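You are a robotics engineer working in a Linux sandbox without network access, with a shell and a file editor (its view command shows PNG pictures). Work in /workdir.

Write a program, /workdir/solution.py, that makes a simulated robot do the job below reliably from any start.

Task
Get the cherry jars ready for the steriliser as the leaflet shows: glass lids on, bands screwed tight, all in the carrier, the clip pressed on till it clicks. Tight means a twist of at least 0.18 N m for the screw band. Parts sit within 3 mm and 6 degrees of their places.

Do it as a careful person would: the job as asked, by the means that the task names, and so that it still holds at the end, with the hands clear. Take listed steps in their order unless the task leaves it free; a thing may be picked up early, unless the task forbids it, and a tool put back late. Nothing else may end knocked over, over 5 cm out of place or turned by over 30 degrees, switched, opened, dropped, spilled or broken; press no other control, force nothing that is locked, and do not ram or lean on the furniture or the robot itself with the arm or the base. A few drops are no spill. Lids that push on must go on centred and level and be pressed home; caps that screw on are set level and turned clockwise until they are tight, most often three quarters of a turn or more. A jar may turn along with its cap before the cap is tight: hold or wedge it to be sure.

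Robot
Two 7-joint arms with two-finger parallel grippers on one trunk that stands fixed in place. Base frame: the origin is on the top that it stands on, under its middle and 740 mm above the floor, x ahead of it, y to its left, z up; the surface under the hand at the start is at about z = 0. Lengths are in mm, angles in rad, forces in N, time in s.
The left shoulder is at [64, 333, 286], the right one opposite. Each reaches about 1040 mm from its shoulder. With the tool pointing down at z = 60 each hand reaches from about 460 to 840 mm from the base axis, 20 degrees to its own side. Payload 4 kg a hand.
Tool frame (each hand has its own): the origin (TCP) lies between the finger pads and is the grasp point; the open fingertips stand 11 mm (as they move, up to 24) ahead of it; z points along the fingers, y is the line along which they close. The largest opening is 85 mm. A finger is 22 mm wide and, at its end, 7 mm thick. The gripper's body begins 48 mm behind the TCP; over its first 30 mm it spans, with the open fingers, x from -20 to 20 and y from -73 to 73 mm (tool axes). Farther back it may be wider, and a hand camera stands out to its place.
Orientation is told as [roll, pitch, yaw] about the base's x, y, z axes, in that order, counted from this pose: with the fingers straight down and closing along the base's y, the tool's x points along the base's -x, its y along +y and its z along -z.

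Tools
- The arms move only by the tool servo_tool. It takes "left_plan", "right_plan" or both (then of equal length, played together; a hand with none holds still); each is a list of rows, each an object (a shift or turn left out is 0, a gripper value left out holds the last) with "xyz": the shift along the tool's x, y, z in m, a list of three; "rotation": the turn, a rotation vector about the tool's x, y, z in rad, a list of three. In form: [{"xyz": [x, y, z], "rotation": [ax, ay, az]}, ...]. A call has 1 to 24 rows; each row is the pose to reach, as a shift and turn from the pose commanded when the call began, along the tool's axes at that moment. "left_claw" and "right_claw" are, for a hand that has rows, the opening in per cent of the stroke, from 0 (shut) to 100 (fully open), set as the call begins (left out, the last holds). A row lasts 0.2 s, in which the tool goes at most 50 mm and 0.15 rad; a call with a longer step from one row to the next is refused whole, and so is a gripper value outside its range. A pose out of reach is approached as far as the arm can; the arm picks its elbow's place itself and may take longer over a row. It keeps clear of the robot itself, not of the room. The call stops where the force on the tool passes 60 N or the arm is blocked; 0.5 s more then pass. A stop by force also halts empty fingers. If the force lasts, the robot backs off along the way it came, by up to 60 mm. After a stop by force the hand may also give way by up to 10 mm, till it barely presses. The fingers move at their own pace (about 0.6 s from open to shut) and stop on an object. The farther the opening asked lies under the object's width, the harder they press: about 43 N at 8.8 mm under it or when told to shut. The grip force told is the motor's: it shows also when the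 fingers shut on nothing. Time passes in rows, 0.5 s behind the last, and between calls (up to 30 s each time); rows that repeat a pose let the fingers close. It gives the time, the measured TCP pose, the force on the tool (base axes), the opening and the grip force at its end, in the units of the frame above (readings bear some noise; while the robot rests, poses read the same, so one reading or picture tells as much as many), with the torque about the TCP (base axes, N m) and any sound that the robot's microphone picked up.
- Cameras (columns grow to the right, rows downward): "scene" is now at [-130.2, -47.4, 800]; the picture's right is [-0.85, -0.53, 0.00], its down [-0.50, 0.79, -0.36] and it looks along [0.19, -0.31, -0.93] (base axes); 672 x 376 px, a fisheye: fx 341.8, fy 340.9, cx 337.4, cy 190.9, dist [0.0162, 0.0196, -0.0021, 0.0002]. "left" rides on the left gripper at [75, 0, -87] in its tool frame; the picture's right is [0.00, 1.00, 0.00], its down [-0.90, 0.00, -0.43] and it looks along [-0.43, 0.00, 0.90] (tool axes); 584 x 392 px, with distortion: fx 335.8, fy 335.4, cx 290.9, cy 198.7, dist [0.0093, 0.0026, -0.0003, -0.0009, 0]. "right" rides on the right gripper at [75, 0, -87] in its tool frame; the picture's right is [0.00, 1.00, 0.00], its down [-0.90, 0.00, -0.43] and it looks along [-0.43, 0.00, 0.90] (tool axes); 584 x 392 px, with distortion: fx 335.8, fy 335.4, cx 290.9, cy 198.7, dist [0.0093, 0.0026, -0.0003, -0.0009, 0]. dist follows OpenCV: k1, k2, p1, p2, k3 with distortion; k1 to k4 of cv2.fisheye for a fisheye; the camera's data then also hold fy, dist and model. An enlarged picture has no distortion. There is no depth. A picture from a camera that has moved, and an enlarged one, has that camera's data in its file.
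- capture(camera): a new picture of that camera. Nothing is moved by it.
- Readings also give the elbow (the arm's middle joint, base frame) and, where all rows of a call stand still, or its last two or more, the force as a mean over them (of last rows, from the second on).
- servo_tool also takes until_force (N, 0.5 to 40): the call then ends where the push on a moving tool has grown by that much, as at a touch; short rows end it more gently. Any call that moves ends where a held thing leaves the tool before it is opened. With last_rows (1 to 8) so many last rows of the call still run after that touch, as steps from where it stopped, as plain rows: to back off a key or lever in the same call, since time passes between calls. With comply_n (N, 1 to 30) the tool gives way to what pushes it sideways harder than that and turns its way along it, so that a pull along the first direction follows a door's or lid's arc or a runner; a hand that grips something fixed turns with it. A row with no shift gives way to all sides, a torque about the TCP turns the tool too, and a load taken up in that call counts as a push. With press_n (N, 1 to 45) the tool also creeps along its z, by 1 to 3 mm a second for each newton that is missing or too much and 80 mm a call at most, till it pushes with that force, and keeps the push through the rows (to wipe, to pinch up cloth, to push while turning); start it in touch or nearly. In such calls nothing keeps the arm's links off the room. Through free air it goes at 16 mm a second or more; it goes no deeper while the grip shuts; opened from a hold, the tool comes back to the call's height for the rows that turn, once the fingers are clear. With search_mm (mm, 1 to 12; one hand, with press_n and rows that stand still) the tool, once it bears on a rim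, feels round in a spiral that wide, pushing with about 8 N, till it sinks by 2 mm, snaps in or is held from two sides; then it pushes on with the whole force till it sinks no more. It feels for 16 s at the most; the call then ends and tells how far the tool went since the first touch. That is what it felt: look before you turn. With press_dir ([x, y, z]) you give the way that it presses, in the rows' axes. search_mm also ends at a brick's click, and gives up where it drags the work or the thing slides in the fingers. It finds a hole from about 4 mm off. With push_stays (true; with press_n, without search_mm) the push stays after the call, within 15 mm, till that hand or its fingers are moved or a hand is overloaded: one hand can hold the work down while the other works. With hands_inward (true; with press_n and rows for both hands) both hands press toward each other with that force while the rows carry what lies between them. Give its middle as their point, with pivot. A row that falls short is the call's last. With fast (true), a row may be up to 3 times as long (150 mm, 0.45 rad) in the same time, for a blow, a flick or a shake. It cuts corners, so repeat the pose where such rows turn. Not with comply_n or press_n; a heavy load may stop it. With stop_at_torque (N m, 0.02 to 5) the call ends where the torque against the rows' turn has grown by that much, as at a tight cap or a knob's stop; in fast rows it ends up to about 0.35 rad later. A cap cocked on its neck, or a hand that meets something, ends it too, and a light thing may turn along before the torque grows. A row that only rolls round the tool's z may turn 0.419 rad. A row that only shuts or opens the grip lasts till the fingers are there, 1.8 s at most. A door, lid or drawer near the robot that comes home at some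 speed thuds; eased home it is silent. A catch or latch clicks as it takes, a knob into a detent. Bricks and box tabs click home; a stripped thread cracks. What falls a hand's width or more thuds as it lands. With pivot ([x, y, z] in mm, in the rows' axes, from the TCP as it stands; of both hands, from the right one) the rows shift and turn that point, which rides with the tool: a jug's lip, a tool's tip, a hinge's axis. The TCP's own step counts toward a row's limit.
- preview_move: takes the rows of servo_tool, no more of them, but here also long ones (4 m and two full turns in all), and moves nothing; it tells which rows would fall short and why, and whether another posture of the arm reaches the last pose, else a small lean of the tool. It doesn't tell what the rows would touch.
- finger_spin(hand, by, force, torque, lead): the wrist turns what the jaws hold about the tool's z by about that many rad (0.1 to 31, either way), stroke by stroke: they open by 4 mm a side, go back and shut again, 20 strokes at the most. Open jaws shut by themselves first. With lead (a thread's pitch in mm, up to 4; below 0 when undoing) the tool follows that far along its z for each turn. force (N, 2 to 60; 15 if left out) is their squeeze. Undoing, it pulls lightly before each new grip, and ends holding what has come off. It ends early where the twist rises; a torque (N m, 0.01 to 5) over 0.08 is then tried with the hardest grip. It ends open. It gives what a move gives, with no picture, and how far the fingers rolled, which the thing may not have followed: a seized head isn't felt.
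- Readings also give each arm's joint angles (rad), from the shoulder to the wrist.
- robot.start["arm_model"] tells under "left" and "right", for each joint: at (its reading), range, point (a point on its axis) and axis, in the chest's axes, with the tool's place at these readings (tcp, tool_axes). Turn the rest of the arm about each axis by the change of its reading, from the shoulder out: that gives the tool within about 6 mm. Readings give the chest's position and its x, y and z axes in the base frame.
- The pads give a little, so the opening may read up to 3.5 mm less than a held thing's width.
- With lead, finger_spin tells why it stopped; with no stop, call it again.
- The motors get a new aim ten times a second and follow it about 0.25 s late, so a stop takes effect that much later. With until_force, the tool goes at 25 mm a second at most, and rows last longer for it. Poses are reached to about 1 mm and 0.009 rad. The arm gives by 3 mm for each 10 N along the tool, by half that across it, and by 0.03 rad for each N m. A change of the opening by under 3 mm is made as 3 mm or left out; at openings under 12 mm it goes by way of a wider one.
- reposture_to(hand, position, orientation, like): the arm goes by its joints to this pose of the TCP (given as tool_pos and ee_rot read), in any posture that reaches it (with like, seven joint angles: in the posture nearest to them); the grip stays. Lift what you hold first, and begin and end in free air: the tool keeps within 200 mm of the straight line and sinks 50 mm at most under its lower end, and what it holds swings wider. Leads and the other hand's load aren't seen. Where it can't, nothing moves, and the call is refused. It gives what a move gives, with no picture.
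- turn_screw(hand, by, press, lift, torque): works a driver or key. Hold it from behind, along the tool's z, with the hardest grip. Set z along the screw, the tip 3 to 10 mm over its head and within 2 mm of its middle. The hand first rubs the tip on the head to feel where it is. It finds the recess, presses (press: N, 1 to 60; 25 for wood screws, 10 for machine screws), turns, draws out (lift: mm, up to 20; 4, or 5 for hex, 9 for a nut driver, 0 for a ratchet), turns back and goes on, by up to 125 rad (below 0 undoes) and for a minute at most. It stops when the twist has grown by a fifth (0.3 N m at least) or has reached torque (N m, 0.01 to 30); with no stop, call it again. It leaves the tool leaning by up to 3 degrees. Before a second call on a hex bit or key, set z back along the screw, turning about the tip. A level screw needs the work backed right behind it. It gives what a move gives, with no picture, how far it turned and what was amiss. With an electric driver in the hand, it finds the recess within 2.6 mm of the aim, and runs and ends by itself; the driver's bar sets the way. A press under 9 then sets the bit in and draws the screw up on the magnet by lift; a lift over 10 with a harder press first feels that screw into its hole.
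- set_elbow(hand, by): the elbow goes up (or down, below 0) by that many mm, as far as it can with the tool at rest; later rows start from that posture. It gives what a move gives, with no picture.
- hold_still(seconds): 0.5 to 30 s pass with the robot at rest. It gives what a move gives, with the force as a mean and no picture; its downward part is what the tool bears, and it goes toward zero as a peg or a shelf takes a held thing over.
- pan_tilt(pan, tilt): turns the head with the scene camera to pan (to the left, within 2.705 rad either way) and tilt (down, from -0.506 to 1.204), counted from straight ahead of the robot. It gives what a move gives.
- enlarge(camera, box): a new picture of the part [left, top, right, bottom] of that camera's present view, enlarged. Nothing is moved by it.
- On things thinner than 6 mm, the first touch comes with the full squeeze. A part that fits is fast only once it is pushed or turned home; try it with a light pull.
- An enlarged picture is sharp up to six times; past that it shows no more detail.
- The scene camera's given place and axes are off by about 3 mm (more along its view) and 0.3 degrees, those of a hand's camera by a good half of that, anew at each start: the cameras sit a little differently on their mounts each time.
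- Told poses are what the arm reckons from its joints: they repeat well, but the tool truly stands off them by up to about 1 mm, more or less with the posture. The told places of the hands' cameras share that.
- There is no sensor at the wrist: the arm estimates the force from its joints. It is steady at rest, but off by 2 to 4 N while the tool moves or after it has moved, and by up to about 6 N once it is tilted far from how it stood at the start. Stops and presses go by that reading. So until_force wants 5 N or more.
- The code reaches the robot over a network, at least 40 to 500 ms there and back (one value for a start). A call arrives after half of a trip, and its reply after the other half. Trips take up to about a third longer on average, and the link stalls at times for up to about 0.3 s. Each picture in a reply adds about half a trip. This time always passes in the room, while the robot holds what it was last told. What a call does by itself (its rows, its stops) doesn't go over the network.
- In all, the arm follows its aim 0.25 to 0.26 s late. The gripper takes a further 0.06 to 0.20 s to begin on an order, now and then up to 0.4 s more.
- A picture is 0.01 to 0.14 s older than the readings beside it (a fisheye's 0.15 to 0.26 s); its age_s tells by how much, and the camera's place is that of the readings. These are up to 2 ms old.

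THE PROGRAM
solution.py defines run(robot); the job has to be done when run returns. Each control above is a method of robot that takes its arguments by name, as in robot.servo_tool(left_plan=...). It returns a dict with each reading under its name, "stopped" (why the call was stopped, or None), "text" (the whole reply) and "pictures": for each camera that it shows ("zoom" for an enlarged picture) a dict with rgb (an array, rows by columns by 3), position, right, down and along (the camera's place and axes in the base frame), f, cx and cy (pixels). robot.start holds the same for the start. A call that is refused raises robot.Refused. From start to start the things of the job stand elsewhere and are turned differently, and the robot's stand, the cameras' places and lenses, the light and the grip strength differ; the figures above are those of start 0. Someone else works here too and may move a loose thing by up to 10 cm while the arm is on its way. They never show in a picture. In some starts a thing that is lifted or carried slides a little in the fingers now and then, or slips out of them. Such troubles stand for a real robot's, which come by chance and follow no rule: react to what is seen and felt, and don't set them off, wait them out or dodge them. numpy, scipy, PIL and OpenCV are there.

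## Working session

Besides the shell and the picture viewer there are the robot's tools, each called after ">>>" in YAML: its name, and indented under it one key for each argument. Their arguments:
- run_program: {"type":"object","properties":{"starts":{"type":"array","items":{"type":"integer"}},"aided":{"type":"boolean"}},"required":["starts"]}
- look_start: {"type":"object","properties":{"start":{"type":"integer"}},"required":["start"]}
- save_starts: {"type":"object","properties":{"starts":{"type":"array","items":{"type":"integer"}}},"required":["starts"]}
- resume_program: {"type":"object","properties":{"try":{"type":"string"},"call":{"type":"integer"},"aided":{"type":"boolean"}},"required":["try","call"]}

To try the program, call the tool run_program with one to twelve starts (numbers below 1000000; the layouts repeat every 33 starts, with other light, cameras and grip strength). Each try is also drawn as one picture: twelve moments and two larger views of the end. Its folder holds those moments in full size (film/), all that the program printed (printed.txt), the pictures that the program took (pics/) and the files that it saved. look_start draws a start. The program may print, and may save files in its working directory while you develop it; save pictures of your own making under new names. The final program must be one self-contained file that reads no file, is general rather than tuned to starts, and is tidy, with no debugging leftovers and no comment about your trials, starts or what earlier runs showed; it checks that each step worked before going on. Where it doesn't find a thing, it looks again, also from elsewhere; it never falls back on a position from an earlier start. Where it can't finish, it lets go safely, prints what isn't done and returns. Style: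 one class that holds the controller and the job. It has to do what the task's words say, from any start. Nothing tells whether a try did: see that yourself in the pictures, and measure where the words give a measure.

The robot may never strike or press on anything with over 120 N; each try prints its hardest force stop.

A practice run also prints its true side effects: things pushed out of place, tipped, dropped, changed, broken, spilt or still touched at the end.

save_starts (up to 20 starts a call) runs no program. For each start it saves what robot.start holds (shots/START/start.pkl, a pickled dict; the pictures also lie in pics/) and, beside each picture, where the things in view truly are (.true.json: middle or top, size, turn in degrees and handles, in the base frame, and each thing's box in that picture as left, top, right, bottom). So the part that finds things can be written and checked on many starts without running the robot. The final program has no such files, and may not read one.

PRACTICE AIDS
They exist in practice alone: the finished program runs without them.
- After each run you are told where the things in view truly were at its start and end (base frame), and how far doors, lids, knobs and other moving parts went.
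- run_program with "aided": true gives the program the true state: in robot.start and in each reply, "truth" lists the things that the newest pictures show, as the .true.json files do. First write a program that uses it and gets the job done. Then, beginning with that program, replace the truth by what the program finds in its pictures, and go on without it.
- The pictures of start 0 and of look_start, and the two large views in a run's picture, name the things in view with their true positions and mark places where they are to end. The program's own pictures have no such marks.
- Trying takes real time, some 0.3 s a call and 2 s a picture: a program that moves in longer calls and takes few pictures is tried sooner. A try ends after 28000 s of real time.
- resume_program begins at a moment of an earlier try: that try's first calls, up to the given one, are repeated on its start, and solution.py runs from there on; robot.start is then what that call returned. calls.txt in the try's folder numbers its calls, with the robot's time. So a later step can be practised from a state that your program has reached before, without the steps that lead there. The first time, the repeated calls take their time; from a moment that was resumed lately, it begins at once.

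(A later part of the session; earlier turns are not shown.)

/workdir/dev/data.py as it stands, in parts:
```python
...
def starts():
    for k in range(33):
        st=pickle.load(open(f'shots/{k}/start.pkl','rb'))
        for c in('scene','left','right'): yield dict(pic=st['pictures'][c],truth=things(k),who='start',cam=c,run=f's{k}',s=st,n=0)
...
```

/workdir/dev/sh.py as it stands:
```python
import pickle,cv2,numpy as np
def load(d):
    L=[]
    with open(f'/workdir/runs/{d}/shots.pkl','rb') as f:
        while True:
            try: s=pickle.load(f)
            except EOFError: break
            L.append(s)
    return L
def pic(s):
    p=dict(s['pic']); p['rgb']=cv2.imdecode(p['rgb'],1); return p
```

```bash
cd /workdir && grep -n 'tighten' runs/026_start117/log.txt | head -48 | cut -c1-230
```

```text
310:211 431s call<swing<travel<send<tighten R 0 {} [190.9, 73.1, 235.7] [0.081, -0.295, 2.869] F [-0.8, -1.3, 0.0] Tz -0.11 -0.11 w 64.5 
311:212 435s call<swing<travel<send<tighten R 0 {} [378.8, -52.9, 200.2] [0.002, 0.0, 1.341] F [0.5, 0.1, 0.8] Tz -0.1 -0.11 w 64.5 
312:213 444s call<swing<travel<tighten L 0 {} [437.3, 49.5, 179.5] [0.028, 1.448, 1.073] F [-1.5, -0.4, -1.9] Tz 0.0 -0.11 w 66.5 
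313:214 call<reachable<tighten<screw preview_move {} ['every row is in reach']
314:215 call<look<tighten<screw PIC right
316:216 446s call<grip<tighten<screw L 1 {'left_claw': 82.4} [437.5, 49.8, 179.7] [0.028, 1.449, 1.075] F [-1.6, -0.5, -1.6] Tz 0.01 -0.1 w 70.5 
317:217 447s call<tighten<screw R 2 {'right_claw': 75.3} [379.3, -53.4, 133.0] [0.002, 0.0, 1.342] F [0.4, 1.1, 2.4] Tz 0.11 0.01 w 64.5 
318:218 449s call<feel<tighten R 6 {'until_force': 8} [379.6, -52.8, 98.3] [0.0, 0.0, 1.342] F [-0.2, 0.7, 0.9] Tz 0.01 0.01 w 64.5 
319:219 451s call<grip<tighten<screw R 1 {'right_claw': 0.0} [379.5, -52.9, 98.4] [0.0, 0.0, 1.342] F [-0.8, 0.5, 1.3] Tz 0.02 0.01 w 54.8 
320:220 452s call<tighten<screw R 2 {} [379.5, -52.9, 98.4] [0.0, 0.0, 1.342] F [-0.6, 0.6, 1.0] Tz 0.03 0.01 w 54.8 
321:221 453s call<roll<tighten<screw R 1 {} [379.5, -52.9, 98.4] [0.0, 0.0, 1.592] F [-0.2, 1.4, 1.9] Tz 0.21 0.01 w 54.8 
322:222 459s call<feel<tighten L 23 {'until_force': 8} [413.3, 5.6, 53.7] [0.027, 1.45, 1.071] F [-2.1, -0.5, -1.5] Tz 0.14 0.24 w 70.5 
323:223 463s call<feel<tighten L 11 {'until_force': 8} [381.0, -49.7, 46.3] [0.031, 1.449, 1.079] F [-1.2, -0.6, -0.9] Tz 0.13 0.22 w 70.5 
324:224 465s call<grip<tighten<screw L 1 {'left_claw': 0.0} [382.1, -49.4, 46.4] [0.021, 1.449, 1.068] F [-0.7, -1.0, -1.2] Tz 0.25 0.14 w 50.8 
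325:225 466s call<roll<twist<tighten R 10 {'stop_at_torque': 0.3} [379.1, -53.2, 98.4] [0.0, 0.0, 1.473] F [0.2, 0.1, 1.6] Tz -0.31 0.48 w 54.8 ['stopped in row 4 (right hand): the torque grew by the amount asked']
326:226 467s call<roll<twist<tighten R 1 {} [378.6, -53.5, 98.4] [0.002, 0.0, 1.459] F [-0.8, 0.1, 1.7] Tz 0.24 -0.29 w 54.8 
327:227 468s call<roll<twist<tighten R 1 {} [378.4, -53.4, 98.4] [0.002, 0.002, 1.441] F [-2.1, 0.0, 1.3] Tz 0.45 -0.57 w 54.8 
328:228 469s call<roll<twist<tighten R 1 {} [378.4, -53.0, 98.4] [0.0, 0.002, 1.407] F [-2.4, -0.7, 1.5] Tz 0.41 -0.52 w 54.5 
329:229 470s call<roll<twist<tighten R 1 {} [378.4, -52.8, 98.5] [0.0, 0.002, 1.37] F [-0.6, -0.6, 2.4] Tz 0.33 -0.43 w 54.5 
330:230 471s call<roll<twist<tighten R 1 {} [378.5, -52.9, 98.5] [0.0, 0.001, 1.339] F [-0.8, -0.6, 1.2] Tz 0.19 -0.29 w 54.0 
331:231 472s call<roll<twist<tighten R 1 {} [378.5, -52.7, 98.5] [0.0, 0.002, 1.307] F [0.0, 0.0, 1.8] Tz -0.05 -0.05 w 53.5 
332:232 473s call<roll<twist<tighten R 1 {} [378.3, -52.6, 98.5] [0.0, 0.001, 1.292] F [-0.3, -0.2, 1.3] Tz 0.5 -0.67 w 53.5 
333:233 474s call<roll<twist<tighten R 1 {} [378.3, -52.2, 98.4] [0.0, 0.002, 1.265] F [-1.2, -0.4, 1.0] Tz 0.67 -0.85 w 53.2 
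334:234 475s call<roll<twist<tighten R 1 {} [378.1, -52.5, 98.4] [0.0, 0.002, 1.237] F [-1.1, 0.3, 1.8] Tz 0.79 -0.98 w 53.2 
335:235 476s call<roll<twist<tighten R 1 {} [378.3, -52.4, 98.4] [0.0, 0.002, 1.213] F [0.5, -0.2, 0.8] Tz 0.97 -1.17 w 53.2 
336:236 477s call<roll<twist<tighten R 1 {} [378.4, -52.2, 98.5] [0.0, 0.004, 1.187] F [-2.2, 0.2, 1.6] Tz 1.13 -1.3 w 53.2 
337:237 478s call<roll<twist<tighten R 1 {} [378.3, -52.5, 98.4] [0.0, 0.003, 1.161] F [-1.0, -0.4, 1.0] Tz 1.25 -1.48 w 53.2 
338:238 479s call<roll<twist<tighten R 1 {} [378.2, -52.3, 98.4] [0.0, 0.003, 1.134] F [-1.5, -0.3, 1.1] Tz 1.37 -1.6 w 53.5 
339:239 481s call<grip<twist<tighten R 1 {'right_claw': 75.3} [379.1, -52.1, 98.7] [0.0, 0.003, 1.091] F [0.3, 0.3, 2.1] Tz 0.02 -0.08 w 64.5 
340:240 482s call<twist<tighten R 5 {} [379.5, -52.6, 97.7] [0.002, 0.003, 1.599] F [0.0, -0.3, 2.0] Tz -0.01 -0.09 w 64.5 
341:241 484s call<grip<twist<tighten R 1 {'right_claw': 0.0} [379.0, -52.6, 98.7] [0.002, 0.003, 1.597] F [-0.4, 0.4, 4.8] Tz 0.05 -0.23 w 54.5 
342:242 485s call<roll<twist<tighten R 10 {'stop_at_torque': 0.3} [378.6, -52.7, 98.7] [0.001, 0.003, 1.585] F [-0.9, 1.2, 2.7] Tz -0.12 0.01 w 54.5 ['stopped in row 2 (right hand): the torque grew by the amount asked']
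343:243 486s call<roll<twist<tighten R 1 {} [378.4, -52.6, 98.6] [0.002, 0.005, 1.571] F [-2.3, 1.0, 1.5] Tz 0.23 -0.45 w 54.5 
344:244 487s call<roll<twist<tighten R 1 {} [378.3, -52.6, 98.6] [0.002, 0.005, 1.555] F [-2.1, 1.3, 1.8] Tz 0.93 -1.22 w 54.5 
345:245 488s call<roll<twist<tighten R 1 {} [378.4, -52.4, 98.6] [0.004, 0.005, 1.533] F [-2.0, 2.5, 1.4] Tz 0.99 -1.19 w 54.5 
346:246 489s call<roll<twist<tighten R 1 {} [378.3, -52.2, 98.5] [0.002, 0.005, 1.499] F [-2.3, 1.0, 1.2] Tz 0.92 -1.13 w 54.8 
347:247 490s call<roll<twist<tighten R 1 {} [378.5, -52.3, 98.5] [0.003, 0.006, 1.47] F [-2.5, 0.6, 1.3] Tz 0.89 -1.06 w 54.8 
348:248 491s call<roll<twist<tighten R 1 {} [378.3, -52.2, 98.4] [0.002, 0.005, 1.437] F [-1.3, 0.4, 3.3] Tz 0.8 -0.98 w 54.8 
349:249 492s call<roll<twist<tighten R 1 {} [378.5, -52.1, 98.5] [0.003, 0.007, 1.4] F [-2.3, -0.4, 2.0] Tz 0.77 -0.86 w 54.8 
350:250 493s call<roll<twist<tighten R 1 {} [378.5, -52.1, 98.5] [0.004, 0.005, 1.364] F [-1.8, -0.7, 0.6] Tz 0.64 -0.82 w 54.8 
351:251 494s call<roll<twist<tighten R 1 {} [378.5, -52.1, 98.5] [0.002, 0.005, 1.335] F [-1.9, -0.8, 2.0] Tz 0.7 -0.71 w 54.8 
352:252 495s call<roll<twist<tighten R 1 {} [378.5, -52.0, 98.5] [0.001, 0.005, 1.305] F [-1.3, -0.7, 1.5] Tz 0.62 -0.64 w 54.8 
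353:253 496s call<roll<twist<tighten R 1 {} [378.3, -52.4, 98.5] [0.001, 0.005, 1.272] F [0.1, 0.0, 1.1] Tz 0.39 -0.53 w 54.5 
354:254 497s call<roll<twist<tighten R 1 {} [378.5, -52.6, 98.5] [0.002, 0.003, 1.232] F [-0.5, 0.5, 0.5] Tz 0.2 -0.29 w 54.0 
355:255 498s call<roll<twist<tighten R 1 {} [378.5, -52.5, 98.6] [0.002, 0.003, 1.201] F [-0.2, 0.6, 1.0] Tz 0.09 -0.23 w 53.5 
356:256 499s call<roll<twist<tighten R 1 {} [378.3, -52.5, 98.6] [0.002, 0.005, 1.18] F [-0.9, 0.1, 0.7] Tz 0.27 -0.49 w 53.5 
357:257 500s call<roll<twist<tighten R 1 {} [378.3, -52.2, 98.6] [0.0, 0.004, 1.157] F [-0.6, -0.3, 0.4] Tz 0.52 -0.7 w 53.2 
358:258 501s call<roll<twist<tighten R 1 {} [378.5, -52.1, 98.6] [0.0, 0.003, 1.133] F [-0.6, -0.5, 0.7] Tz 0.77 -0.95 w 53.2 
```

```bash
cd /workdir && grep -n 'out of reach' runs/026_start*/log.txt | cut -c1-400 | awk -F: '{c[$1]++; if(c[$1]<=2) print}'
```

```text
runs/026_start119/log.txt:750:634 894s call<grip<twist<tighten L 1 {'left_claw': 75.3} [203.0, -9.4, 203.6] [0.0, 0.002, -0.567] F [-0.4, -0.9, 0.9] Tz 0.03 0.52 w 64.0 ["left hand out of reach, approached as far as the arm can: row 1 (row 1: the arm can't take that pose from this posture"]
runs/026_start121/log.txt:658:555 821s call<grip<twist<tighten R 1 {'right_claw': 75.3} [297.9, 179.2, 97.9] [-0.005, -0.003, -1.192] F [-4.6, 0.1, -0.9] Tz -0.04 0.44 w 64.5 ["right hand out of reach, approached as far as the arm can: row 1 (row 1: the arm can't take that pose from this posture"]
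runs/026_start124/log.txt:610:495 808s call<grip<twist<tighten R 1 {'right_claw': 75.3} [274.8, 38.5, 98.6] [-0.007, -0.007, -1.206] F [0.7, 0.5, -1.3] Tz 0.06 -0.49 w 64.3 ["right hand out of reach, approached as far as the arm can: row 1 (row 1: the arm can't take that pose from this posture"]
runs/026_start125/log.txt:298:203 370s call<run_down<screw L 2 {'left_claw': 75.3} [265.8, 51.8, 143.1] [-0.003, 0.0, 1.466] F [-0.7, -1.8, 0.6] Tz -0.21 -0.2 w 64.4 ["left hand out of reach, approached as far as the arm can: row 1 (row 1: the arm would meet the robot's body"]
runs/026_start125/log.txt:300:204 371s call<rise<travel<send<tighten L 1 {} [265.7, 51.9, 143.0] [-0.003, 0.0, 1.466] F [-0.6, -1.8, 0.6] Tz -0.22 -0.21 w 64.4 ["left hand out of reach, approached as far as the arm can: row 1 (row 1: the arm would meet the robot's body"]
runs/026_start127/log.txt:986:854 1179s call<grip<twist<tighten R 1 {'right_claw': 75.3} [398.1, -110.8, 98.3] [0.007, 0.009, 1.26] F [-2.1, 0.7, 1.0] Tz 0.14 0.14 w 64.0 ["right hand out of reach, approached as far as the arm can: row 1 (row 1: the arm can't take that pose from this posture"]
```

```bash
cd /workdir && sed -n 268,306p runs/026_start125/log.txt | cut -c1-250; grep -n '^203\|^204' runs/026_start125/calls.txt | cut -c1-600
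```

```text
173 320s call<roll<run_down<screw L 4 {} [265.5, 51.4, 102.0] [0.0, 0.003, 2.268] F [0.4, -1.3, 1.1] Tz 0.15 -0.21 w 64.8 
174 322s call<grip<run_down<screw L 1 {'left_claw': 0.0} [265.9, 52.0, 102.0] [-0.002, 0.005, 2.268] F [-0.8, -1.8, 2.5] Tz 0.15 -0.2 w 54.8 
175 325s call<roll<run_down<screw L 6 {'press_n': 10} [266.5, 51.8, 100.9] [-0.004, 0.004, 0.67] F [-0.9, -1.2, 9.9] Tz 0.21 -0.2 w 54.8 
176 326s call<grip<run_down<screw L 1 {'left_claw': 75.3} [266.4, 51.9, 100.9] [-0.002, 0.004, 0.668] F [-0.8, -3.0, 0.7] Tz 0.18 -0.21 w 64.4 
177 327s call<run_down<screw L 1 {} [266.4, 51.9, 100.9] [-0.002, 0.004, 0.67] F [-0.8, -3.1, 0.7] Tz 0.17 -0.21 w 64.4 
178 329s call<roll<run_down<screw L 4 {} [266.2, 51.6, 101.4] [-0.002, 0.004, 2.267] F [2.5, -3.1, -0.4] Tz -0.02 -0.2 w 64.4 
179 330s call<grip<run_down<screw L 1 {'left_claw': 0.0} [266.2, 51.7, 101.4] [-0.002, 0.004, 2.267] F [1.3, -2.6, -0.1] Tz -0.01 -0.21 w 54.4 
180 333s call<roll<run_down<screw L 6 {'press_n': 10} [267.0, 51.8, 100.2] [-0.004, 0.002, 0.67] F [0.8, 0.1, 8.8] Tz 0.03 -0.21 w 54.4 
181 335s call<grip<run_down<screw L 1 {'left_claw': 75.3} [266.8, 51.8, 100.2] [-0.004, 0.004, 0.669] F [0.5, -0.6, 0.8] Tz 0.01 -0.2 w 64.4 
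182 336s call<run_down<screw L 1 {} [265.9, 51.8, 100.3] [-0.004, 0.002, 0.667] F [0.0, -1.6, 0.1] Tz 0.01 -0.21 w 64.4 
183 338s call<roll<run_down<screw L 4 {} [266.1, 51.8, 100.7] [0.0, 0.004, 2.269] F [-1.4, -0.7, 2.1] Tz -0.05 -0.21 w 64.4 
184 339s call<grip<run_down<screw L 1 {'left_claw': 0.0} [266.0, 51.6, 101.0] [0.0, 0.004, 2.267] F [-0.8, -0.8, 3.2] Tz -0.05 -0.2 w 54.0 
185 342s call<roll<run_down<screw L 6 {'press_n': 10} [266.6, 51.5, 100.0] [-0.002, -0.002, 0.665] F [-1.2, -2.5, 8.1] Tz 0.04 -0.2 w 54.0 
186 344s call<grip<run_down<screw L 1 {'left_claw': 75.3} [266.6, 51.6, 100.0] [-0.002, -0.002, 0.665] F [-1.5, -3.1, 0.4] Tz 0.03 -0.21 w 64.0 
187 345s call<run_down<screw L 1 {} [265.7, 51.9, 99.9] [-0.002, -0.002, 0.665] F [-2.2, -3.0, 1.4] Tz 0.08 -0.2 w 64.0 
188 347s call<roll<run_down<screw L 4 {} [266.0, 51.6, 99.8] [0.0, 0.002, 2.265] F [0.0, -1.8, -1.2] Tz 0.04 -0.2 w 64.0 
189 348s call<grip<run_down<screw L 1 {'left_claw': 0.0} [266.0, 51.8, 99.8] [0.0, 0.002, 2.267] F [-1.2, -1.9, -1.0] Tz 0.03 -0.2 w 53.6 
190 351s call<roll<run_down<screw L 6 {'press_n': 10} [266.7, 51.3, 98.7] [-0.003, -0.001, 0.67] F [-1.7, 0.9, 10.3] Tz 0.09 -0.2 w 53.6 
191 353s call<grip<run_down<screw L 1 {'left_claw': 75.3} [266.4, 51.3, 98.7] [-0.003, 0.0, 0.666] F [-0.7, 0.0, -1.1] Tz 0.04 -0.21 w 64.4 
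192 354s call<run_down<screw L 1 {} [266.4, 51.3, 98.7] [-0.003, 0.0, 0.666] F [-0.7, 0.0, -1.1] Tz 0.04 -0.2 w 64.4 
193 356s call<roll<run_down<screw L 4 {} [266.1, 51.4, 98.5] [0.0, 0.002, 2.271] F [1.1, -2.5, 2.9] Tz -0.08 -0.2 w 64.4 
194 357s call<grip<run_down<screw L 1 {'left_claw': 0.0} [266.3, 51.6, 98.4] [0.0, 0.002, 2.267] F [1.3, 0.0, 1.9] Tz -0.09 -0.19 w 53.2 
195 360s call<roll<run_down<screw L 6 {'press_n': 10} [266.9, 51.6, 98.6] [-0.002, 0.003, 0.667] F [0.1, -0.4, 11.0] Tz 0.14 -0.21 w 53.2 
196 362s call<grip<run_down<screw L 1 {'left_claw': 75.3} [266.7, 51.9, 98.5] [0.0, 0.003, 0.663] F [1.2, -2.2, -0.6] Tz 0.04 -0.19 w 64.4 
197 363s call<run_down<screw L 1 {} [266.4, 51.8, 97.2] [0.0, 0.003, 0.663] F [1.1, -3.5, 1.9] Tz 0.07 -0.19 w 64.4 
198 364s call<roll<run_down<screw L 2 {} [266.0, 51.0, 97.3] [-0.003, -0.001, 1.468] F [0.3, -1.2, 0.0] Tz 0.06 -0.2 w 64.4 
199 365s call<rise<run_down<screw L 1 {} [265.9, 51.9, 132.8] [-0.003, 0.002, 1.466] F [0.3, -1.5, -1.5] Tz -0.17 -0.19 w 64.4 
200 366s call<run_down<screw L 1 {'left_claw': 42.4} [265.8, 51.8, 133.2] [-0.003, 0.0, 1.466] F [1.4, -3.4, -1.6] Tz -0.15 -0.2 w 36.4 
201 368s call<feel<run_down L 5 {'until_force': 8} [266.8, 51.3, 114.9] [-0.003, 0.0, 1.466] F [0.6, 1.3, 2.2] Tz 0.14 -0.19 w 36.0 ['stopped in row 5 (left hand): the force on the tool changed by as much as was asked']
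202 368s call<rise<run_down<screw L 1 {} [265.8, 51.4, 133.6] [-0.003, 0.0, 1.466] F [0.2, -1.9, -0.3] Tz -0.08 -0.2 w 36.4 
203 370s call<run_down<screw L 2 {'left_claw': 75.3} [265.8, 51.8, 143.1] [-0.003, 0.0, 1.466] F [-0.7, -1.8, 0.6] Tz -0.21 -0.2 w 64.4 ["left hand out of reach, approached as far as the arm can: row 1 (row 1: the arm would meet the robot's body"]
RESULT run_down 
204 371s call<rise<travel<send<tighten L 1 {} [265.7, 51.9, 143.0] [-0.003, 0.0, 1.466] F [-0.6, -1.8, 0.6] Tz -0.22 -0.21 w 64.4 ["left hand out of reach, approached as far as the arm can: row 1 (row 1: the arm would meet the robot's body"]
205 378s call<swing<travel<send<tighten L 0 {} [217.5, 122.1, 117.5] [-0.199, -0.391, 3.114] F [-0.8, 0.4, 1.2] Tz -0.08 -0.19 w 64.4 
206 384s call<swing<travel<send<tighten L 0 {} [266.1, 52.3, 199.6] [-0.002, -0.002, -1.878] F [0.6, -0.5, 1.5] Tz -0.01 -0.2 w 64.4 
207 388s call<swing<travel<tighten R 0 {} [348.3, -905.4, 367.9] [0.689, 0.382, 2.759] F [3.2, -1.0, 2.2] Tz -0.46 0.0 w 64.4 
208 392s call<swing<travel<tighten R 0 {} [641.9, -734.5, 275.9] [0.953, 0.33, -2.237] F [4.7, -0.6, 2.1] Tz -0.44 -0.01 w 64.4 
209 395s call<swing<travel<tighten R 0 {} [532.5, -268.8, 196.9] [0.894, 0.834, -0.955] F [0.8, 1.7, -2.8] Tz -0.25 0.01 w 64.4 
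210 397s call<swing<travel<tighten R 0 {} [285.9, -64.1, 180.0] [-0.014, 1.452, -1.412] F [0.5, 2.8, -3.5] Tz -0.13 0.0 w 64.4 
203:203 369.6 s servo_tool
204:204 370.9 s servo_tool
```

```bash
cd /workdir && cat > /tmp/tw.py <<'E'
import re,glob
import numpy as np
for f in sorted(glob.glob('runs/026_*/log.txt')):
    L=[l for l in open(f) if 'Tz' in l]
    for i,l in enumerate(L):
        if 'twist' in l and 'twist' not in L[i-1]:
            g=lambda l:tuple(map(float,re.search(r'Tz (\S+) (\S+) w (\S+)',l).groups()))
            a=g(L[i-2]); b=g(L[i-1])
            s=[g(x) for x in L[i:i+8] if 'roll<twist' in x]
            print(f[14:17],'free',a[1],a[0],'shut',b[1],b[0],'|',' '.join(f'{t:.2f}/{h:.2f}' for t,h,w in s))
E
python /tmp/tw.py
```

```text
116 free 0.29 -0.35 shut 0.38 -0.46 | 0.05/-0.48 0.35/-0.82 0.53/-1.12 0.80/-1.31 1.01/-1.49 1.18/-1.60 1.23/-1.73 1.41/-1.71
116 free 0.22 -0.48 shut 0.45 -0.69 | 0.13/-0.61 0.74/-1.27 0.82/-1.39 1.53/-1.92 1.42/-1.96 1.34/-1.68 1.45/-1.77 1.40/-1.93
116 free 0.1 0.06 shut 0.18 -0.15 | 0.02/0.21 0.10/0.04 0.69/-0.42 0.48/-0.47 0.25/-0.36 0.05/0.12 0.01/0.16 0.23/-0.06
116 free 0.09 0.27 shut -0.16 0.23 | -0.56/0.64 -0.76/1.02
116 free 0.06 0.54 shut 0.12 0.38 | 0.04/0.64 0.49/0.22 0.61/0.09 0.55/-0.07 0.82/-0.43 1.00/-0.66 1.04/-0.54 1.13/-0.62
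116 free 0.11 0.58 shut 0.32 0.29 | -0.14/0.49 0.30/0.30 0.75/-0.18 1.02/-0.44 1.24/-0.63 1.47/-0.72 1.44/-0.68 1.27/-0.51
117 free 0.22 0.13 shut 0.14 0.25 | -0.31/0.48 0.24/-0.29 0.45/-0.57 0.41/-0.52 0.33/-0.43 0.19/-0.29 -0.05/-0.05 0.50/-0.67
117 free -0.19 0.09 shut -0.3 0.15 | -0.51/0.37 -0.17/-0.03 0.44/-0.63 0.64/-0.82 0.76/-0.86 0.66/-0.76 0.71/-0.72 0.61/-0.64
117 free 0.22 0.18 shut 0.29 0.01 | -0.08/0.21 0.03/0.03 0.85/-0.84 0.84/-0.78 0.70/-0.66 0.56/-0.55 0.42/-0.52 0.31/-0.42
117 free 0.1 0.05 shut 0.14 0.08 | 0.11/0.02 0.40/-0.31 0.57/-0.51 0.81/-0.71 1.03/-0.93 0.94/-0.89 0.86/-0.84 0.90/-0.74
118 free 0.09 -0.15 shut 0.07 -0.1 | -0.32/0.22 -0.09/0.01 0.77/-0.70 0.66/-0.69 0.58/-0.55 0.24/-0.38 0.29/-0.32 0.20/-0.24
119 free 0.05 0.1 shut 0.06 0.0 | -0.09/0.15 0.13/-0.21 0.70/-0.94 0.92/-1.17 1.14/-1.22 1.26/-1.33 1.58/-1.60 1.35/-1.29
119 free -0.06 0.12 shut -0.19 0.37 | -0.11/0.47 0.27/-0.19 0.86/-0.78 1.35/-0.99 1.36/-1.07 1.38/-1.24 1.19/-1.09 1.23/-0.93
119 free 0.14 0.45 shut 0.06 0.56 | -0.09/0.75 0.25/0.19 0.53/-0.10 0.54/-0.28 0.80/-0.41 1.03/-0.60 1.13/-0.83 1.31/-0.91
119 free 0.15 0.41 shut 0.41 0.2 | -0.02/0.35 0.34/-0.02 0.87/-0.54 0.88/-0.49 0.86/-0.40 0.70/-0.29 0.57/-0.11 0.65/-0.02
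119 free 0.16 0.41 shut -0.03 0.65 | -0.08/0.41 0.29/-0.24 0.82/-0.56 0.79/-0.51 0.77/-0.40 0.63/-0.33 0.52/-0.18 0.50/-0.11
119 free 0.16 0.21 shut -0.08 0.56 | -0.15/0.78 -0.03/0.48 0.71/-0.37 0.84/-0.53 0.64/-0.37 0.68/-0.29 0.45/-0.16 0.55/-0.10
120 free 0.09 -0.05 shut 0.17 -0.18 | 0.04/0.04 0.55/-0.41 0.74/-0.60 0.73/-0.71 1.06/-1.16 1.15/-1.23 1.34/-1.44 1.45/-1.54
120 free 0.01 -0.53 shut -0.07 -0.41 | -0.15/-0.47 0.23/-0.79 0.57/-1.10 0.52/-1.18 0.64/-1.16 0.60/-1.08 0.43/-0.99 0.20/-0.74
120 free 0.08 -0.67 shut 0.06 -0.81 | -0.03/-0.51 0.58/-0.90 0.92/-1.51 1.16/-1.77 1.00/-1.73 0.99/-1.64 0.93/-1.57 0.80/-1.49
120 free -0.15 -0.86 shut -0.1 -0.82 | -0.05/-0.43 0.18/-0.64 0.63/-1.47 0.98/-1.67 0.90/-1.58 0.80/-1.50 0.84/-1.41 0.88/-1.34
120 free 0.06 -0.66 shut 0.14 -0.7 | 0.11/-0.50 0.40/-0.85 1.03/-1.54 1.31/-1.84 1.09/-1.63 0.99/-1.59 0.95/-1.52 0.94/-1.45
120 free 0.14 -0.5 shut 0.16 -0.51 | 0.11/-0.29 0.36/-0.79 0.47/-0.89 0.20/-0.70 0.16/-0.78 0.48/-1.13 0.79/-1.30 0.79/-1.40
120 free 0.05 -0.77 shut -0.03 -0.81 | 0.37/-0.83 0.93/-1.34 1.34/-1.73 1.33/-1.79 1.17/-1.57 1.02/-1.63 0.99/-1.57 0.99/-1.55
120 free 0.13 -0.55 shut 0.08 -0.52 | 0.16/-0.54 0.89/-1.28 1.02/-1.54 0.85/-1.43 0.83/-1.36 0.69/-1.29 0.72/-1.14 0.62/-0.98
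120 free 0.07 -0.67 shut -0.05 -0.62 | 0.01/-0.50 0.21/-0.74 1.07/-1.80 1.01/-1.62 0.82/-1.52 0.96/-1.37 0.97/-1.28 0.80/-1.20
121 free 0.08 -0.6 shut 0.0 -0.51 | 0.14/-0.72 0.33/-1.00 0.53/-1.22 0.79/-1.44 0.73/-1.55 0.67/-1.49 0.63/-1.40 0.46/-1.30
121 free -0.09 0.42 shut -0.09 0.43 | -0.43/0.67 -0.05/0.33 0.20/0.12 0.51/-0.10 0.30/-0.12 0.76/-0.40 0.71/-0.53 0.92/-0.67
121 free -0.05 0.38 shut -0.03 0.45 | -0.39/0.83 -0.09/0.50 0.41/-0.05 0.75/-0.21 0.60/-0.09 0.39/0.00 0.37/0.06 0.51/0.17
121 free 0.03 -0.62 shut -0.01 -0.54 | -0.11/-0.52 0.21/-0.84 0.60/-1.25 0.77/-1.40 0.83/-1.46 0.75/-1.40 0.73/-1.31 0.66/-1.23
122 free 0.17 -0.01 shut 0.1 0.06 | -0.03/0.08 0.57/-0.41 0.69/-0.47 0.90/-0.62 0.89/-0.80 0.93/-0.81 0.86/-0.72 0.64/-0.62
122 free -0.03 -0.09 shut 0.0 -0.14 | -0.21/0.18 0.28/-0.22 0.29/-0.36 0.45/-0.45 0.69/-0.60 0.77/-0.65 0.79/-0.75 0.95/-0.93
122 free 0.24 0.31 shut 0.34 0.27 | -0.28/0.74 0.45/0.14 0.73/-0.29 0.81/-0.39 1.11/-0.52 1.14/-0.85 1.27/-1.03 1.34/-1.14
124 free 0.0 0.22 shut 0.19 -0.04 | -0.47/0.57
124 free -0.04 -0.81 shut -0.04 -0.82 | -0.36/-0.38 0.40/-1.17 0.61/-1.30 0.62/-1.30 0.94/-1.59 0.81/-1.51 0.62/-1.38 0.52/-1.29
124 free 0.02 -0.54 shut 0.07 -0.61 | -0.38/-0.18 0.49/-1.07 0.73/-1.31 0.86/-1.37 1.26/-1.80 1.46/-1.91 1.50/-2.00 1.49/-1.98
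124 free 0.04 0.28 shut -0.05 0.24 | -0.22/0.60 0.37/-0.01 0.66/-0.34 0.77/-0.46 0.65/-0.30 0.62/-0.19 0.46/-0.07 0.16/0.22
125 free 0.18 -0.2 shut 0.12 -0.1 | -0.19/-0.07 0.03/-0.28 0.48/-0.69 0.68/-0.93 0.84/-1.05 0.95/-1.04 1.02/-1.19 1.17/-1.29
125 free 0.24 -0.35 shut 0.03 -0.2 | -0.41/0.13 0.34/-0.34 0.63/-0.66 0.87/-0.89 0.71/-0.76 0.65/-0.65 0.46/-0.51 0.35/-0.45
125 free 0.06 -0.12 shut 0.24 -0.29 | -0.48/0.33
125 free -0.09 -0.27 shut -0.09 -0.19 | -0.18/-0.50 0.17/-0.73 0.36/-0.91 0.51/-1.03 0.57/-1.18 0.47/-1.10 0.42/-1.01 0.31/-0.89
125 free -0.22 -0.24 shut -0.14 -0.16 | -0.77/0.53
125 free -0.15 -0.46 shut -0.17 -0.06 | -0.27/-0.11 0.07/-0.42 -0.05/-0.21 0.15/-0.52 0.33/-0.71 0.34/-0.93 0.53/-1.12 0.60/-1.17
125 free -0.11 -0.36 shut -0.08 -0.17 | 0.15/-0.28 0.43/-0.64 0.95/-1.13 1.32/-1.46 1.50/-1.64 1.15/-1.34 1.22/-1.31 1.11/-1.22
127 free 0.02 -0.07 shut 0.08 -0.05 | -0.34/0.45 0.25/-0.20 0.51/-0.42 0.57/-0.55 0.92/-0.70 1.15/-0.94 1.17/-1.01 1.24/-1.21
127 free 0.17 0.24 shut 0.07 0.32 | -0.22/0.59 0.11/0.25 0.51/-0.19 0.57/-0.41 0.53/-0.29 0.41/-0.15 0.26/-0.07 0.12/0.20
127 free -0.01 0.21 shut -0.15 0.37 | 0.04/0.35 0.28/0.00 0.55/-0.35 0.58/-0.26 0.47/-0.11 0.40/-0.02 0.18/0.24 0.12/0.29
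127 free 0.26 0.38 shut 0.13 0.55 | -0.59/0.83 0.01/0.18 0.48/-0.26 0.50/-0.33 0.41/-0.16 0.13/0.08 0.11/0.14 0.53/-0.14
```

```bash
cd /workdir && ls runs/026_start125/film; cat > /tmp/q.py <<'E'
import sys; sys.path.insert(0,'dev')
from data import *
for s in load('026_start125'):
    if 150<s['n']<215: print(s['n'],s['who'][:40],s['s']['left_joint angles'],s['s']['left_elbow'],s['s']['right_joint angles'],s['s'].get('head pan, tilt'))
E
python /tmp/q.py; grep -n '^20[34] ' runs/026_start125/log.txt | cut -c100-; sed -n 250,267p runs/026_start125/log.txt | cut -c1-200
```

```text
00_0s.png
01_180s.png
02_456s.png
03_700s.png
04_943s.png
05_1198s.png
06_1392s.png
07_1421s.png
08_1663s.png
09_1842s.png
10_1859s.png
11_2014s.png
155 call<look<confirm<put [0.965, 0.056, 0.122, 2.217, -0.01, 0.871, 2.681] [78.1, 313.1, 706.1] [-1.054, 0.208, 0.094, 1.23, -0.021, 1.702, 0.026] [1.401, 1.203]
157 call<look<run_down<screw [0.949, 0.223, 0.028, 1.983, -0.005, 0.937, 0.759] [119.0, 257.1, 695.9] [-1.054, 0.208, 0.094, 1.23, -0.021, 1.702, 0.026] [1.401, 1.203]
212 call<look<tighten<screw [0.934, 0.223, 0.01, 1.986, -0.005, 0.934, -2.183] [120.0, 257.9, 696.1] [-0.168, 0.97, -0.044, 2.381, 1.85, -1.356, 0.192] [1.401, 1.203]
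F [-0.7, -1.8, 0.6] Tz -0.21 -0.2 w 64.4 ["left hand out of reach, approached as far as the arm can: row 1 (row 1: the arm would meet the robot's body"]
, -1.8, 0.6] Tz -0.22 -0.21 w 64.4 ["left hand out of reach, approached as far as the arm can: row 1 (row 1: the arm would meet the robot's body"]
156 295s call<swing<travel<send L 0 {} [267.1, 53.0, 199.7] [0.0, -0.003, 1.464] F [-0.7, 1.0, -0.5] Tz 0.06 -0.2 w 66.4 
157 call<look<run_down<screw PIC left
SPOT find_top band ok con 0.64 col 1.00 moved [-1.5, -1.5] true ([-0.0, 1.0, 0.5], 0, -173.0)
158 296s call<run_down<screw L 2 {'left_claw': 42.4} [265.9, 52.3, 132.4] [0.002, -0.005, 1.464] F [-0.6, -4.1, 2.0] Tz 0.16 -0.21 w 36.0 
159 298s call<feel<run_down L 5 {'until_force': 8} [266.0, 52.1, 121.0] [0.0, -0.003, 1.464] F [-0.6, -1.9, 3.1] Tz 0.17 -0.2 w 36.4 ['stopped in row 4 (left hand): the force on the tool changed by as
160 298s call<rise<run_down<screw L 1 {} [265.7, 52.7, 133.2] [0.0, -0.002, 1.464] F [0.9, -2.8, -0.8] Tz -0.12 -0.2 w 36.4 
161 300s call<grip<run_down<screw L 1 {'left_claw': 75.3} [265.7, 52.6, 133.1] [0.0, -0.002, 1.464] F [1.0, -2.8, -0.9] Tz -0.13 -0.19 w 64.4 
162 302s call<feel<run_down L 5 {'until_force': 8} [265.9, 52.1, 102.9] [0.003, 0.004, 1.463] F [1.0, -1.2, 1.6] Tz 0.12 -0.2 w 64.4 
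163 303s call<roll<run_down<screw L 2 {} [265.5, 51.6, 103.8] [0.007, 0.002, 2.271] F [-0.8, -0.4, -0.5] Tz 0.14 -0.2 w 64.4 
164 304s call<grip<run_down<screw L 1 {'left_claw': 0.0} [265.8, 51.6, 103.8] [0.007, 0.002, 2.267] F [-0.2, -0.4, -0.5] Tz 0.19 -0.2 w 54.8 
165 307s call<roll<run_down<screw L 6 {'press_n': 10} [265.3, 51.4, 102.8] [0.003, 0.002, 0.669] F [-1.9, -2.9, 7.2] Tz 0.13 -0.2 w 54.8 
166 309s call<grip<run_down<screw L 1 {'left_claw': 75.3} [265.3, 51.8, 102.7] [0.005, 0.002, 0.669] F [-1.4, -1.6, 0.7] Tz 0.11 -0.2 w 64.8 
167 310s call<run_down<screw L 1 {} [266.3, 51.7, 102.7] [0.005, 0.002, 0.67] F [-0.2, -2.7, -1.0] Tz 0.11 -0.19 w 64.8 
168 311s call<roll<run_down<screw L 4 {} [265.8, 50.9, 102.8] [0.005, 0.005, 2.264] F [0.2, 0.0, 1.2] Tz 0.12 -0.2 w 64.8 
169 313s call<grip<run_down<screw L 1 {'left_claw': 0.0} [266.0, 51.2, 103.1] [0.007, 0.003, 2.264] F [-0.1, -0.2, 2.3] Tz 0.16 -0.2 w 54.8 
170 316s call<roll<run_down<screw L 6 {'press_n': 10} [265.9, 51.1, 101.9] [0.005, 0.002, 0.667] F [0.1, 0.9, 7.9] Tz 0.11 -0.21 w 54.8 
171 318s call<grip<run_down<screw L 1 {'left_claw': 75.3} [265.9, 51.2, 101.9] [0.003, 0.002, 0.667] F [1.4, -0.8, 0.6] Tz 0.11 -0.2 w 64.8 
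172 318s call<run_down<screw L 1 {} [265.9, 51.2, 102.0] [0.003, 0.002, 0.667] F [1.4, -0.7, 0.5] Tz 0.13 -0.21 w 64.8 
```

```bash
cd /workdir && grep -n -e 'left the tool' -e 'ODD \[(' runs/02[356]_start*/log.txt | cut -c1-260
```

```text
runs/023_start16/log.txt:170:107 209s put<fetch R 20 {} [516.9, -180.4, 159.4] [-0.003, -0.002, 2.416] F [-1.5, -1.7, 1.3] Tz -0.04 w 0.0 ['stopped in row 6 (right hand): the held thing left the tool; the commanded pose is now the measured one']
runs/023_start38/log.txt:348:216 374s tighten<screw R 8 {} [180.8, -88.3, 202.4] [-0.001, 0.002, -0.009] F [1.7, 1.3, -0.5] Tz 0.15 w 0.0 ['stopped in row 5 (right hand): the held thing left the tool; the commanded pose is now the measured one']
runs/023_start39/log.txt:141:90 170s put<fetch L 16 {} [254.8, -363.5, 43.9] [0.002, -0.173, -1.835] F [0.1, 1.6, 0.1] Tz 0.03 w 0.0 ['stopped in row 1 (left hand): the held thing left the tool; the commanded pose is now the measured one']
runs/023_start39/log.txt:695:462 861s roll<tighten R 10 {'stop_at_torque': 0.4} [201.6, 16.0, 106.9] [0.009, 0.011, 0.007] F [1.3, 0.2, -0.5] Tz 0.09 w 0.0 ['stops so far: 2, the hardest at 85 N', 'stopped in row 10 (right hand): the held thing left the tool; 
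runs/023_start44/log.txt:400:253 412s roll<tighten R 10 {'stop_at_torque': 0.4} [303.0, -86.4, 99.0] [0.016, 0.021, 1.391] F [1.2, 0.5, -1.0] Tz 0.0 w 0.0 ['stopped in row 4 (right hand): the held thing left the tool; the commanded pose is now the measured one
runs/023_start46/log.txt:512:329 569s tighten L 2 {'left_claw': 82.4} [232.6, -10.9, 164.6] [-0.011, -1.152, -2.436] F [3.7, 3.1, -3.5] Tz 0.23 w 70.8 ['stops so far: 1, the hardest at 93 N', 'stopped in row 2 (left hand): the held thing left the tool; the com
runs/023_start60/log.txt:211:137 252s put<fetch R 22 {} [280.6, -601.5, 156.3] [0.004, 0.005, 2.656] F [-1.7, -1.4, -0.2] Tz 0.06 w 15.2 ['heard: thud', 'stops so far: 4, the hardest at 89 N', 'stopped in row 5 (right hand): the held thing left the tool; the c
runs/025_start100/log.txt:95:64 128s put<fetch R 13 {} [231.1, 240.8, 178.7] [0.007, 0.0, -0.461] F [-1.2, 0.1, -0.7] Tz 0.08 -0.06 w 0.0 ['heard: thud', 'stopped in row 7 (right hand): the held thing left the tool']
runs/025_start100/log.txt:112:ODD [('jar', [237.0, 401.0, 25.0], 2.0, 91)]
runs/025_start100/log.txt:136:ODD [('jar', [237.0, 401.0, 25.0], 2.0, 91)]
runs/025_start100/log.txt:198:ODD [('jar', [237.0, 401.0, 25.0], 2.0, 91)]
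runs/025_start100/log.txt:261:ODD [('jar', [237.0, 401.0, 25.0], 2.0, 91)]
runs/025_start100/log.txt:290:ODD [('jar', [237.0, 401.0, 25.0], 2.0, 91)]
runs/025_start100/log.txt:360:ODD [('jar', [237.0, 401.0, 25.0], 2.0, 91)]
runs/025_start100/log.txt:393:ODD [('jar', [237.0, 401.0, 25.0], 2.0, 91)]
runs/025_start100/log.txt:430:ODD [('jar', [237.0, 401.0, 25.0], 2.0, 91)]
runs/025_start100/log.txt:497:ODD [('jar', [237.0, 401.0, 25.0], 2.0, 91)]
runs/025_start104/log.txt:281:178 326s rise<put<fetch L 2 {} [248.3, -142.1, 194.6] [0.0, -0.019, 1.984] F [-0.5, 1.5, -0.5] Tz -0.03 0.01 w 1.3 ['stopped in row 2 (left hand): the held thing left the tool']
runs/025_start115/log.txt:238:149 326s rise<put<fetch R 2 {} [228.4, 52.9, 194.0] [0.005, -0.002, 0.155] F [0.5, -0.1, -0.8] Tz -0.02 -0.06 w 0.0 ['stopped in row 2 (right hand): the held thing left the tool']
runs/025_start115/log.txt:782:ODD [('lid', [370.0, 227.0, 7.0], 171.0, 180), ('jar', [304.0, 116.0, 44.0], -37.0, 62), ('band', [224.0, 113.0, 21.0], -4.0, 165)]
runs/025_start115/log.txt:878:ODD [('lid', [370.0, 227.0, 7.0], 171.0, 180), ('jar', [304.0, 116.0, 44.0], -37.0, 62), ('band', [224.0, 113.0, 21.0], -4.0, 165)]
runs/025_start115/log.txt:1002:ODD [('lid', [420.0, -91.0, 7.0], -14.0, 180), ('jar', [319.0, -124.0, 25.0], -79.0, 91), ('lid', [370.0, 227.0, 7.0], 171.0, 180), ('jar', [303.0, 116.0, 44.0], -37.0, 62), ('band', [224.0, 113.0, 21.0], -4.0, 165), ('band', [30
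runs/025_start115/log.txt:1075:ODD [('lid', [420.0, -91.0, 7.0], -14.0, 180), ('jar', [319.0, -124.0, 25.0], -79.0, 91), ('lid', [370.0, 227.0, 7.0], 171.0, 180), ('jar', [303.0, 116.0, 44.0], -37.0, 62), ('band', [224.0, 113.0, 21.0], -4.0, 165), ('band', [30
runs/025_start115/log.txt:1148:ODD [('lid', [420.0, -91.0, 7.0], -14.0, 180), ('jar', [319.0, -124.0, 25.0], -79.0, 91), ('lid', [370.0, 227.0, 7.0], 171.0, 180), ('jar', [303.0, 116.0, 44.0], -37.0, 62), ('band', [224.0, 113.0, 21.0], -4.0, 165), ('band', [30
runs/026_start116/log.txt:195:127 244s call<put<fetch R 18 {} [444.0, -313.8, 46.7] [-0.002, 0.0, -0.522] F [-0.4, -2.3, -0.5] Tz -0.04 0.1 w 6.8 ['stopped in row 1 (right hand): the held thing left the tool']
runs/026_start116/log.txt:736:606 940s call<tighten<screw R 13 {} [157.6, 18.3, 202.2] [0.007, 0.002, -0.915] F [-0.9, -1.6, 2.0] Tz 0.23 -0.18 w 0.0 ['stopped in row 4 (right hand): the held thing left the tool']
runs/026_start116/log.txt:1063:911 1313s call<tighten<screw L 4 {} [157.7, 17.2, 203.8] [0.002, -0.004, -0.748] F [0.0, 0.5, -1.3] Tz 0.03 0.11 w 0.0 ['stopped in row 4 (left hand): the held thing left the tool']
runs/026_start120/log.txt:1569:1429 1930s call<roll<twist<tighten R 1 {} [322.1, 117.5, 154.8] [-0.02, 0.0, -0.97] F [0.3, 0.2, 1.9] Tz -0.03 -0.67 w 0.0 ['stopped in row 1 (right hand): the held thing left the tool']
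runs/026_start120/log.txt:1574:1433 1935s call<grip<tighten<screw L 1 {'left_claw': 82.4} [323.8, 120.9, 69.7] [0.021, 1.262, 1.499] F [0.2, 1.3, 1.5] Tz -0.56 0.08 w 70.7 ['stopped in row 1 (right hand): the held thing left the tool']
runs/026_start120/log.txt:1851:1699 2253s call<grip<tighten<screw L 1 {'left_claw': 82.4} [320.6, 120.6, 77.3] [-0.009, 1.295, 1.452] F [0.5, -0.4, 3.1] Tz -0.63 0.06 w 69.9 ['stopped in row 1 (right hand): the held thing left the tool']
runs/026_start120/log.txt:2129:1966 2580s call<grip<tighten<screw L 1 {'left_claw': 82.4} [321.7, 120.7, 75.8] [0.007, 1.302, 1.458] F [0.3, 1.2, 2.0] Tz -0.57 0.12 w 70.3 ['stopped in row 1 (right hand): the held thing left the tool']
runs/026_start124/log.txt:164:111 215s call<put<fetch L 15 {} [241.7, -163.5, 162.8] [-0.002, 0.007, 0.005] F [-1.1, 1.0, 0.7] Tz 0.05 -0.06 w 0.0 ['heard: thud', 'stopped in row 7 (left hand): the held thing left the tool']
```

```bash
cd /workdir
cat > solution.py <<'E'
def run(robot):
    s=robot.start
    for k in s:
        if k not in('pictures','truth','text'): print(k,s[k])
    up=[{"xyz":[0,0,-0.033]},{"xyz":[0,0,-0.066]}]
    print(robot.preview_move(left_plan=up)['text'][:600])
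    r=robot.servo_tool(left_plan=up,left_claw=75.3); print([l for l in r['text'].split('\n') if not l.startswith(('right_','chest'))])
    robot.pan_tilt(pan=0,tilt=1.0)
    print(robot.preview_move(left_plan=up)['text'][:600])
    r=robot.servo_tool(left_plan=up); print([l for l in r['text'].split('\n') if not l.startswith(('right_','chest'))])
E
```

```text
(no output)
```

>>> resume_program:
  try: "026_start125"
  call: 202
  aided: true

```text
start 125: the program ran to its end; ended at 373 s after 5 calls; force stops 0; side effects: none; picture: runs/027_start125/film.png
truly, at the start (base frame, mm): jar carrier middle [272.0, 100.0, 57.0], turned -67.0 degrees; cherry jar middle [386.0, 428.0, 39.0], turned -57.0 degrees; glass lid middle [448.0, 13.0, 7.0], turned 57.0 degrees; cherry jar middle [272.0, 325.0, 39.0], turned 21.0 degrees; glass lid middle [241.0, -76.0, 7.0], turned 112.0 degrees; cherry jar middle [430.0, 270.0, 39.0], turned 127.0 degrees; glass lid middle [281.0, -157.0, 7.0], turned -13.0 degrees; screw band middle [361.0, -71.0, 11.0], turned -168.0 degrees; screw band middle [338.0, -234.0, 11.0], turned 19.0 degrees; screw band middle [72.0, -213.0, 11.0], turned 96.0 degrees; spring clip middle [587.0, -182.0, 14.0], turned 120.0 degrees; jar leaflet middle [606.0, 126.0, 133.0], turned -83.0 degrees
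truly, at the end (base frame, mm): jar carrier middle [272.0, 100.0, 57.0], turned -66.0 degrees; cherry jar middle [235.0, 129.0, 43.0], turned -125.0 degrees; glass lid middle [316.0, 121.0, 83.0], turned 63.0 degrees; cherry jar middle [266.0, 52.0, 43.0], turned -85.0 degrees; cherry jar middle [315.0, 120.0, 43.0], turned 106.0 degrees; glass lid middle [235.0, 129.0, 83.0], turned -4.0 degrees; screw band middle [266.0, 52.0, 81.0], turned -97.0 degrees; screw band middle [315.0, 120.0, 88.0], turned 38.0 degrees; screw band middle [235.0, 129.0, 88.0], turned 137.0 degrees; spring clip middle [587.0, -182.0, 14.0], turned 120.0 degrees; jar leaflet middle [606.0, 126.0, 133.0], turned -83.0 degrees
, 0.7658, -0.2365], [0.7261, -0.6426, -0.2446], [0.6628, 0.7488, 0.0002], [0.0001, 0.0002, -1.0]], 'slides': [False, False, False, False, False, False, False], 'tcp': [442.9, 123.1, 4.9], 'tool_axes': [[-1.0, 0.0, -0.0001], [0.0, 1.0, 0.0002], [0.0001, 0.0002, -1.0]]}, 'right': {'at': [2.18533, -0.6648, 1.16064, 1.68669, 0.60964, 1.72508, 2.12965], 'range': [[-3.05433, 3.05433], [-2.19911, 2.19911], [-3.05433, 3.05433], [0.03491, 2.53073], [-3.05433, 3.05433], [-2.04204, 2.04204], [-3.05433, 3.05433]], 'point': [[60.0, -330.0, -128.3], [64.4, -326.9, 0.0], [144.4, -429.3, 165.6], [214.5, -533.0, 334.8], [318.9, -356.0, 370.4], [374.2, -267.1, 386.6], [374.0, -267.1, 219.2]], 'axis': [[0.0, 0.0, 1.0], [-0.817, -0.5766, 0.0], [-0.3557, 0.504, -0.7871], [-0.742, 0.3598, 0.5657], [-0.5234, -0.8382, -0.1534], [-0.8482, 0.5297, -0.0001], [0.0001, 0.0003, 1.0]], 'slides': [False, False, False, False, False, False, False], 'tcp': [374.0, -267.1, 77.1], 'tool_axes': [[-1.0, -0.0007, 0.0001], [-0.0007, 1.0, -0.0003], [-0.0001, -0.0003, -1.0]]}}
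left hand would fall short: row 1, 2 (row 1: the arm would meet the robot's body; short by 25.0 mm and 0.0 rad; another posture of the arm reaches the last pose)
['time: 369.6', 'left_tool_pos: [266.0, 51.7, 141.1]', 'left_ee_rot: [-0.003, 0.0, 1.466]', 'left_force: [-0.5, -2.7, -0.4]', 'left_wrist_torque: [0.32, -0.1, -0.23]', 'left_width: 64.4', 'left_gripper_force: 0.0', 'left_joint angles: [1.873, 1.051, 1.772, 2.112, -1.026, 1.461, 1.937]', 'left_elbow: [-36.9, -25.0, 490.2]', "left hand out of reach, approached as far as the arm can: row 1 (row 1: the arm would meet the robot's body; short by 25.0 mm and 0.0 rad)", "left joints allow a turn about the tool's z of: [0.0, 0.0]", 'head pan, tilt: [1.401, 1.203]']
left hand would fall short: row 1, 2 (row 1: the arm would meet the robot's body; short by 33.0 mm and 0.0 rad; another posture of the arm reaches the last pose)
['time: 372.5', 'left_tool_pos: [266.0, 51.7, 141.1]', 'left_ee_rot: [-0.003, 0.0, 1.466]', 'left_force: [-0.5, -2.7, -0.3]', 'left_wrist_torque: [0.33, -0.12, -0.23]', 'left_width: 64.4', 'left_gripper_force: 0.1', 'left_joint angles: [1.873, 1.051, 1.773, 2.112, -1.026, 1.461, 1.937]', 'left_elbow: [-36.9, -25.0, 490.2]', "left hand out of reach, approached as far as the arm can: row 1 (row 1: the arm would meet the robot's body; short by 33.0 mm and 0.0 rad)", "left joints allow a turn about the tool's z of: [0.0, 0.0]", 'head pan, tilt: [0.0, 1.002]']
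```

```bash
cd /workdir && cat > solution.py <<'E'
import numpy as np
def run(robot):
    def p(n,r): print(n,r['time'],r['left_joint angles'],r['left_elbow'],r['left_tool_pos'],r['left_force'],r['stopped'],[l for l in r['text'].split('\n') if not l.startswith(('right_','chest','left_','time','head','left joints'))])
    p('elbow',robot.set_elbow(hand='left',by=400))
    p('elbow',robot.set_elbow(hand='left',by=400))
    def roll(a,n,**k): return robot.servo_tool(left_plan=[{"rotation":[0,0,float(x)]} for x in np.linspace(0,a,n+1)[1:]],**k)
    p('up',robot.servo_tool(left_plan=[{"xyz":[0,0,-.04]},{"xyz":[0,0,-.08]},{"xyz":[0,0,-.12]}]))
    p('-.8/2',roll(-.8,2))
    p('1.6/4',roll(1.6,4)); p('-1.6/4',roll(-1.6,4))
    p('1.6/6',roll(1.6,6)); p('-1.6/6',roll(-1.6,6))
    p('1.6/12',roll(1.6,12)); p('-1.6/12',roll(-1.6,12))
    p('1.6/6 press',roll(1.6,6,press_n=10)); p('-1.6/4',roll(-1.6,4))
    p('elbow',robot.set_elbow(hand='left',by=400))
E
```

```text
(no output)
```

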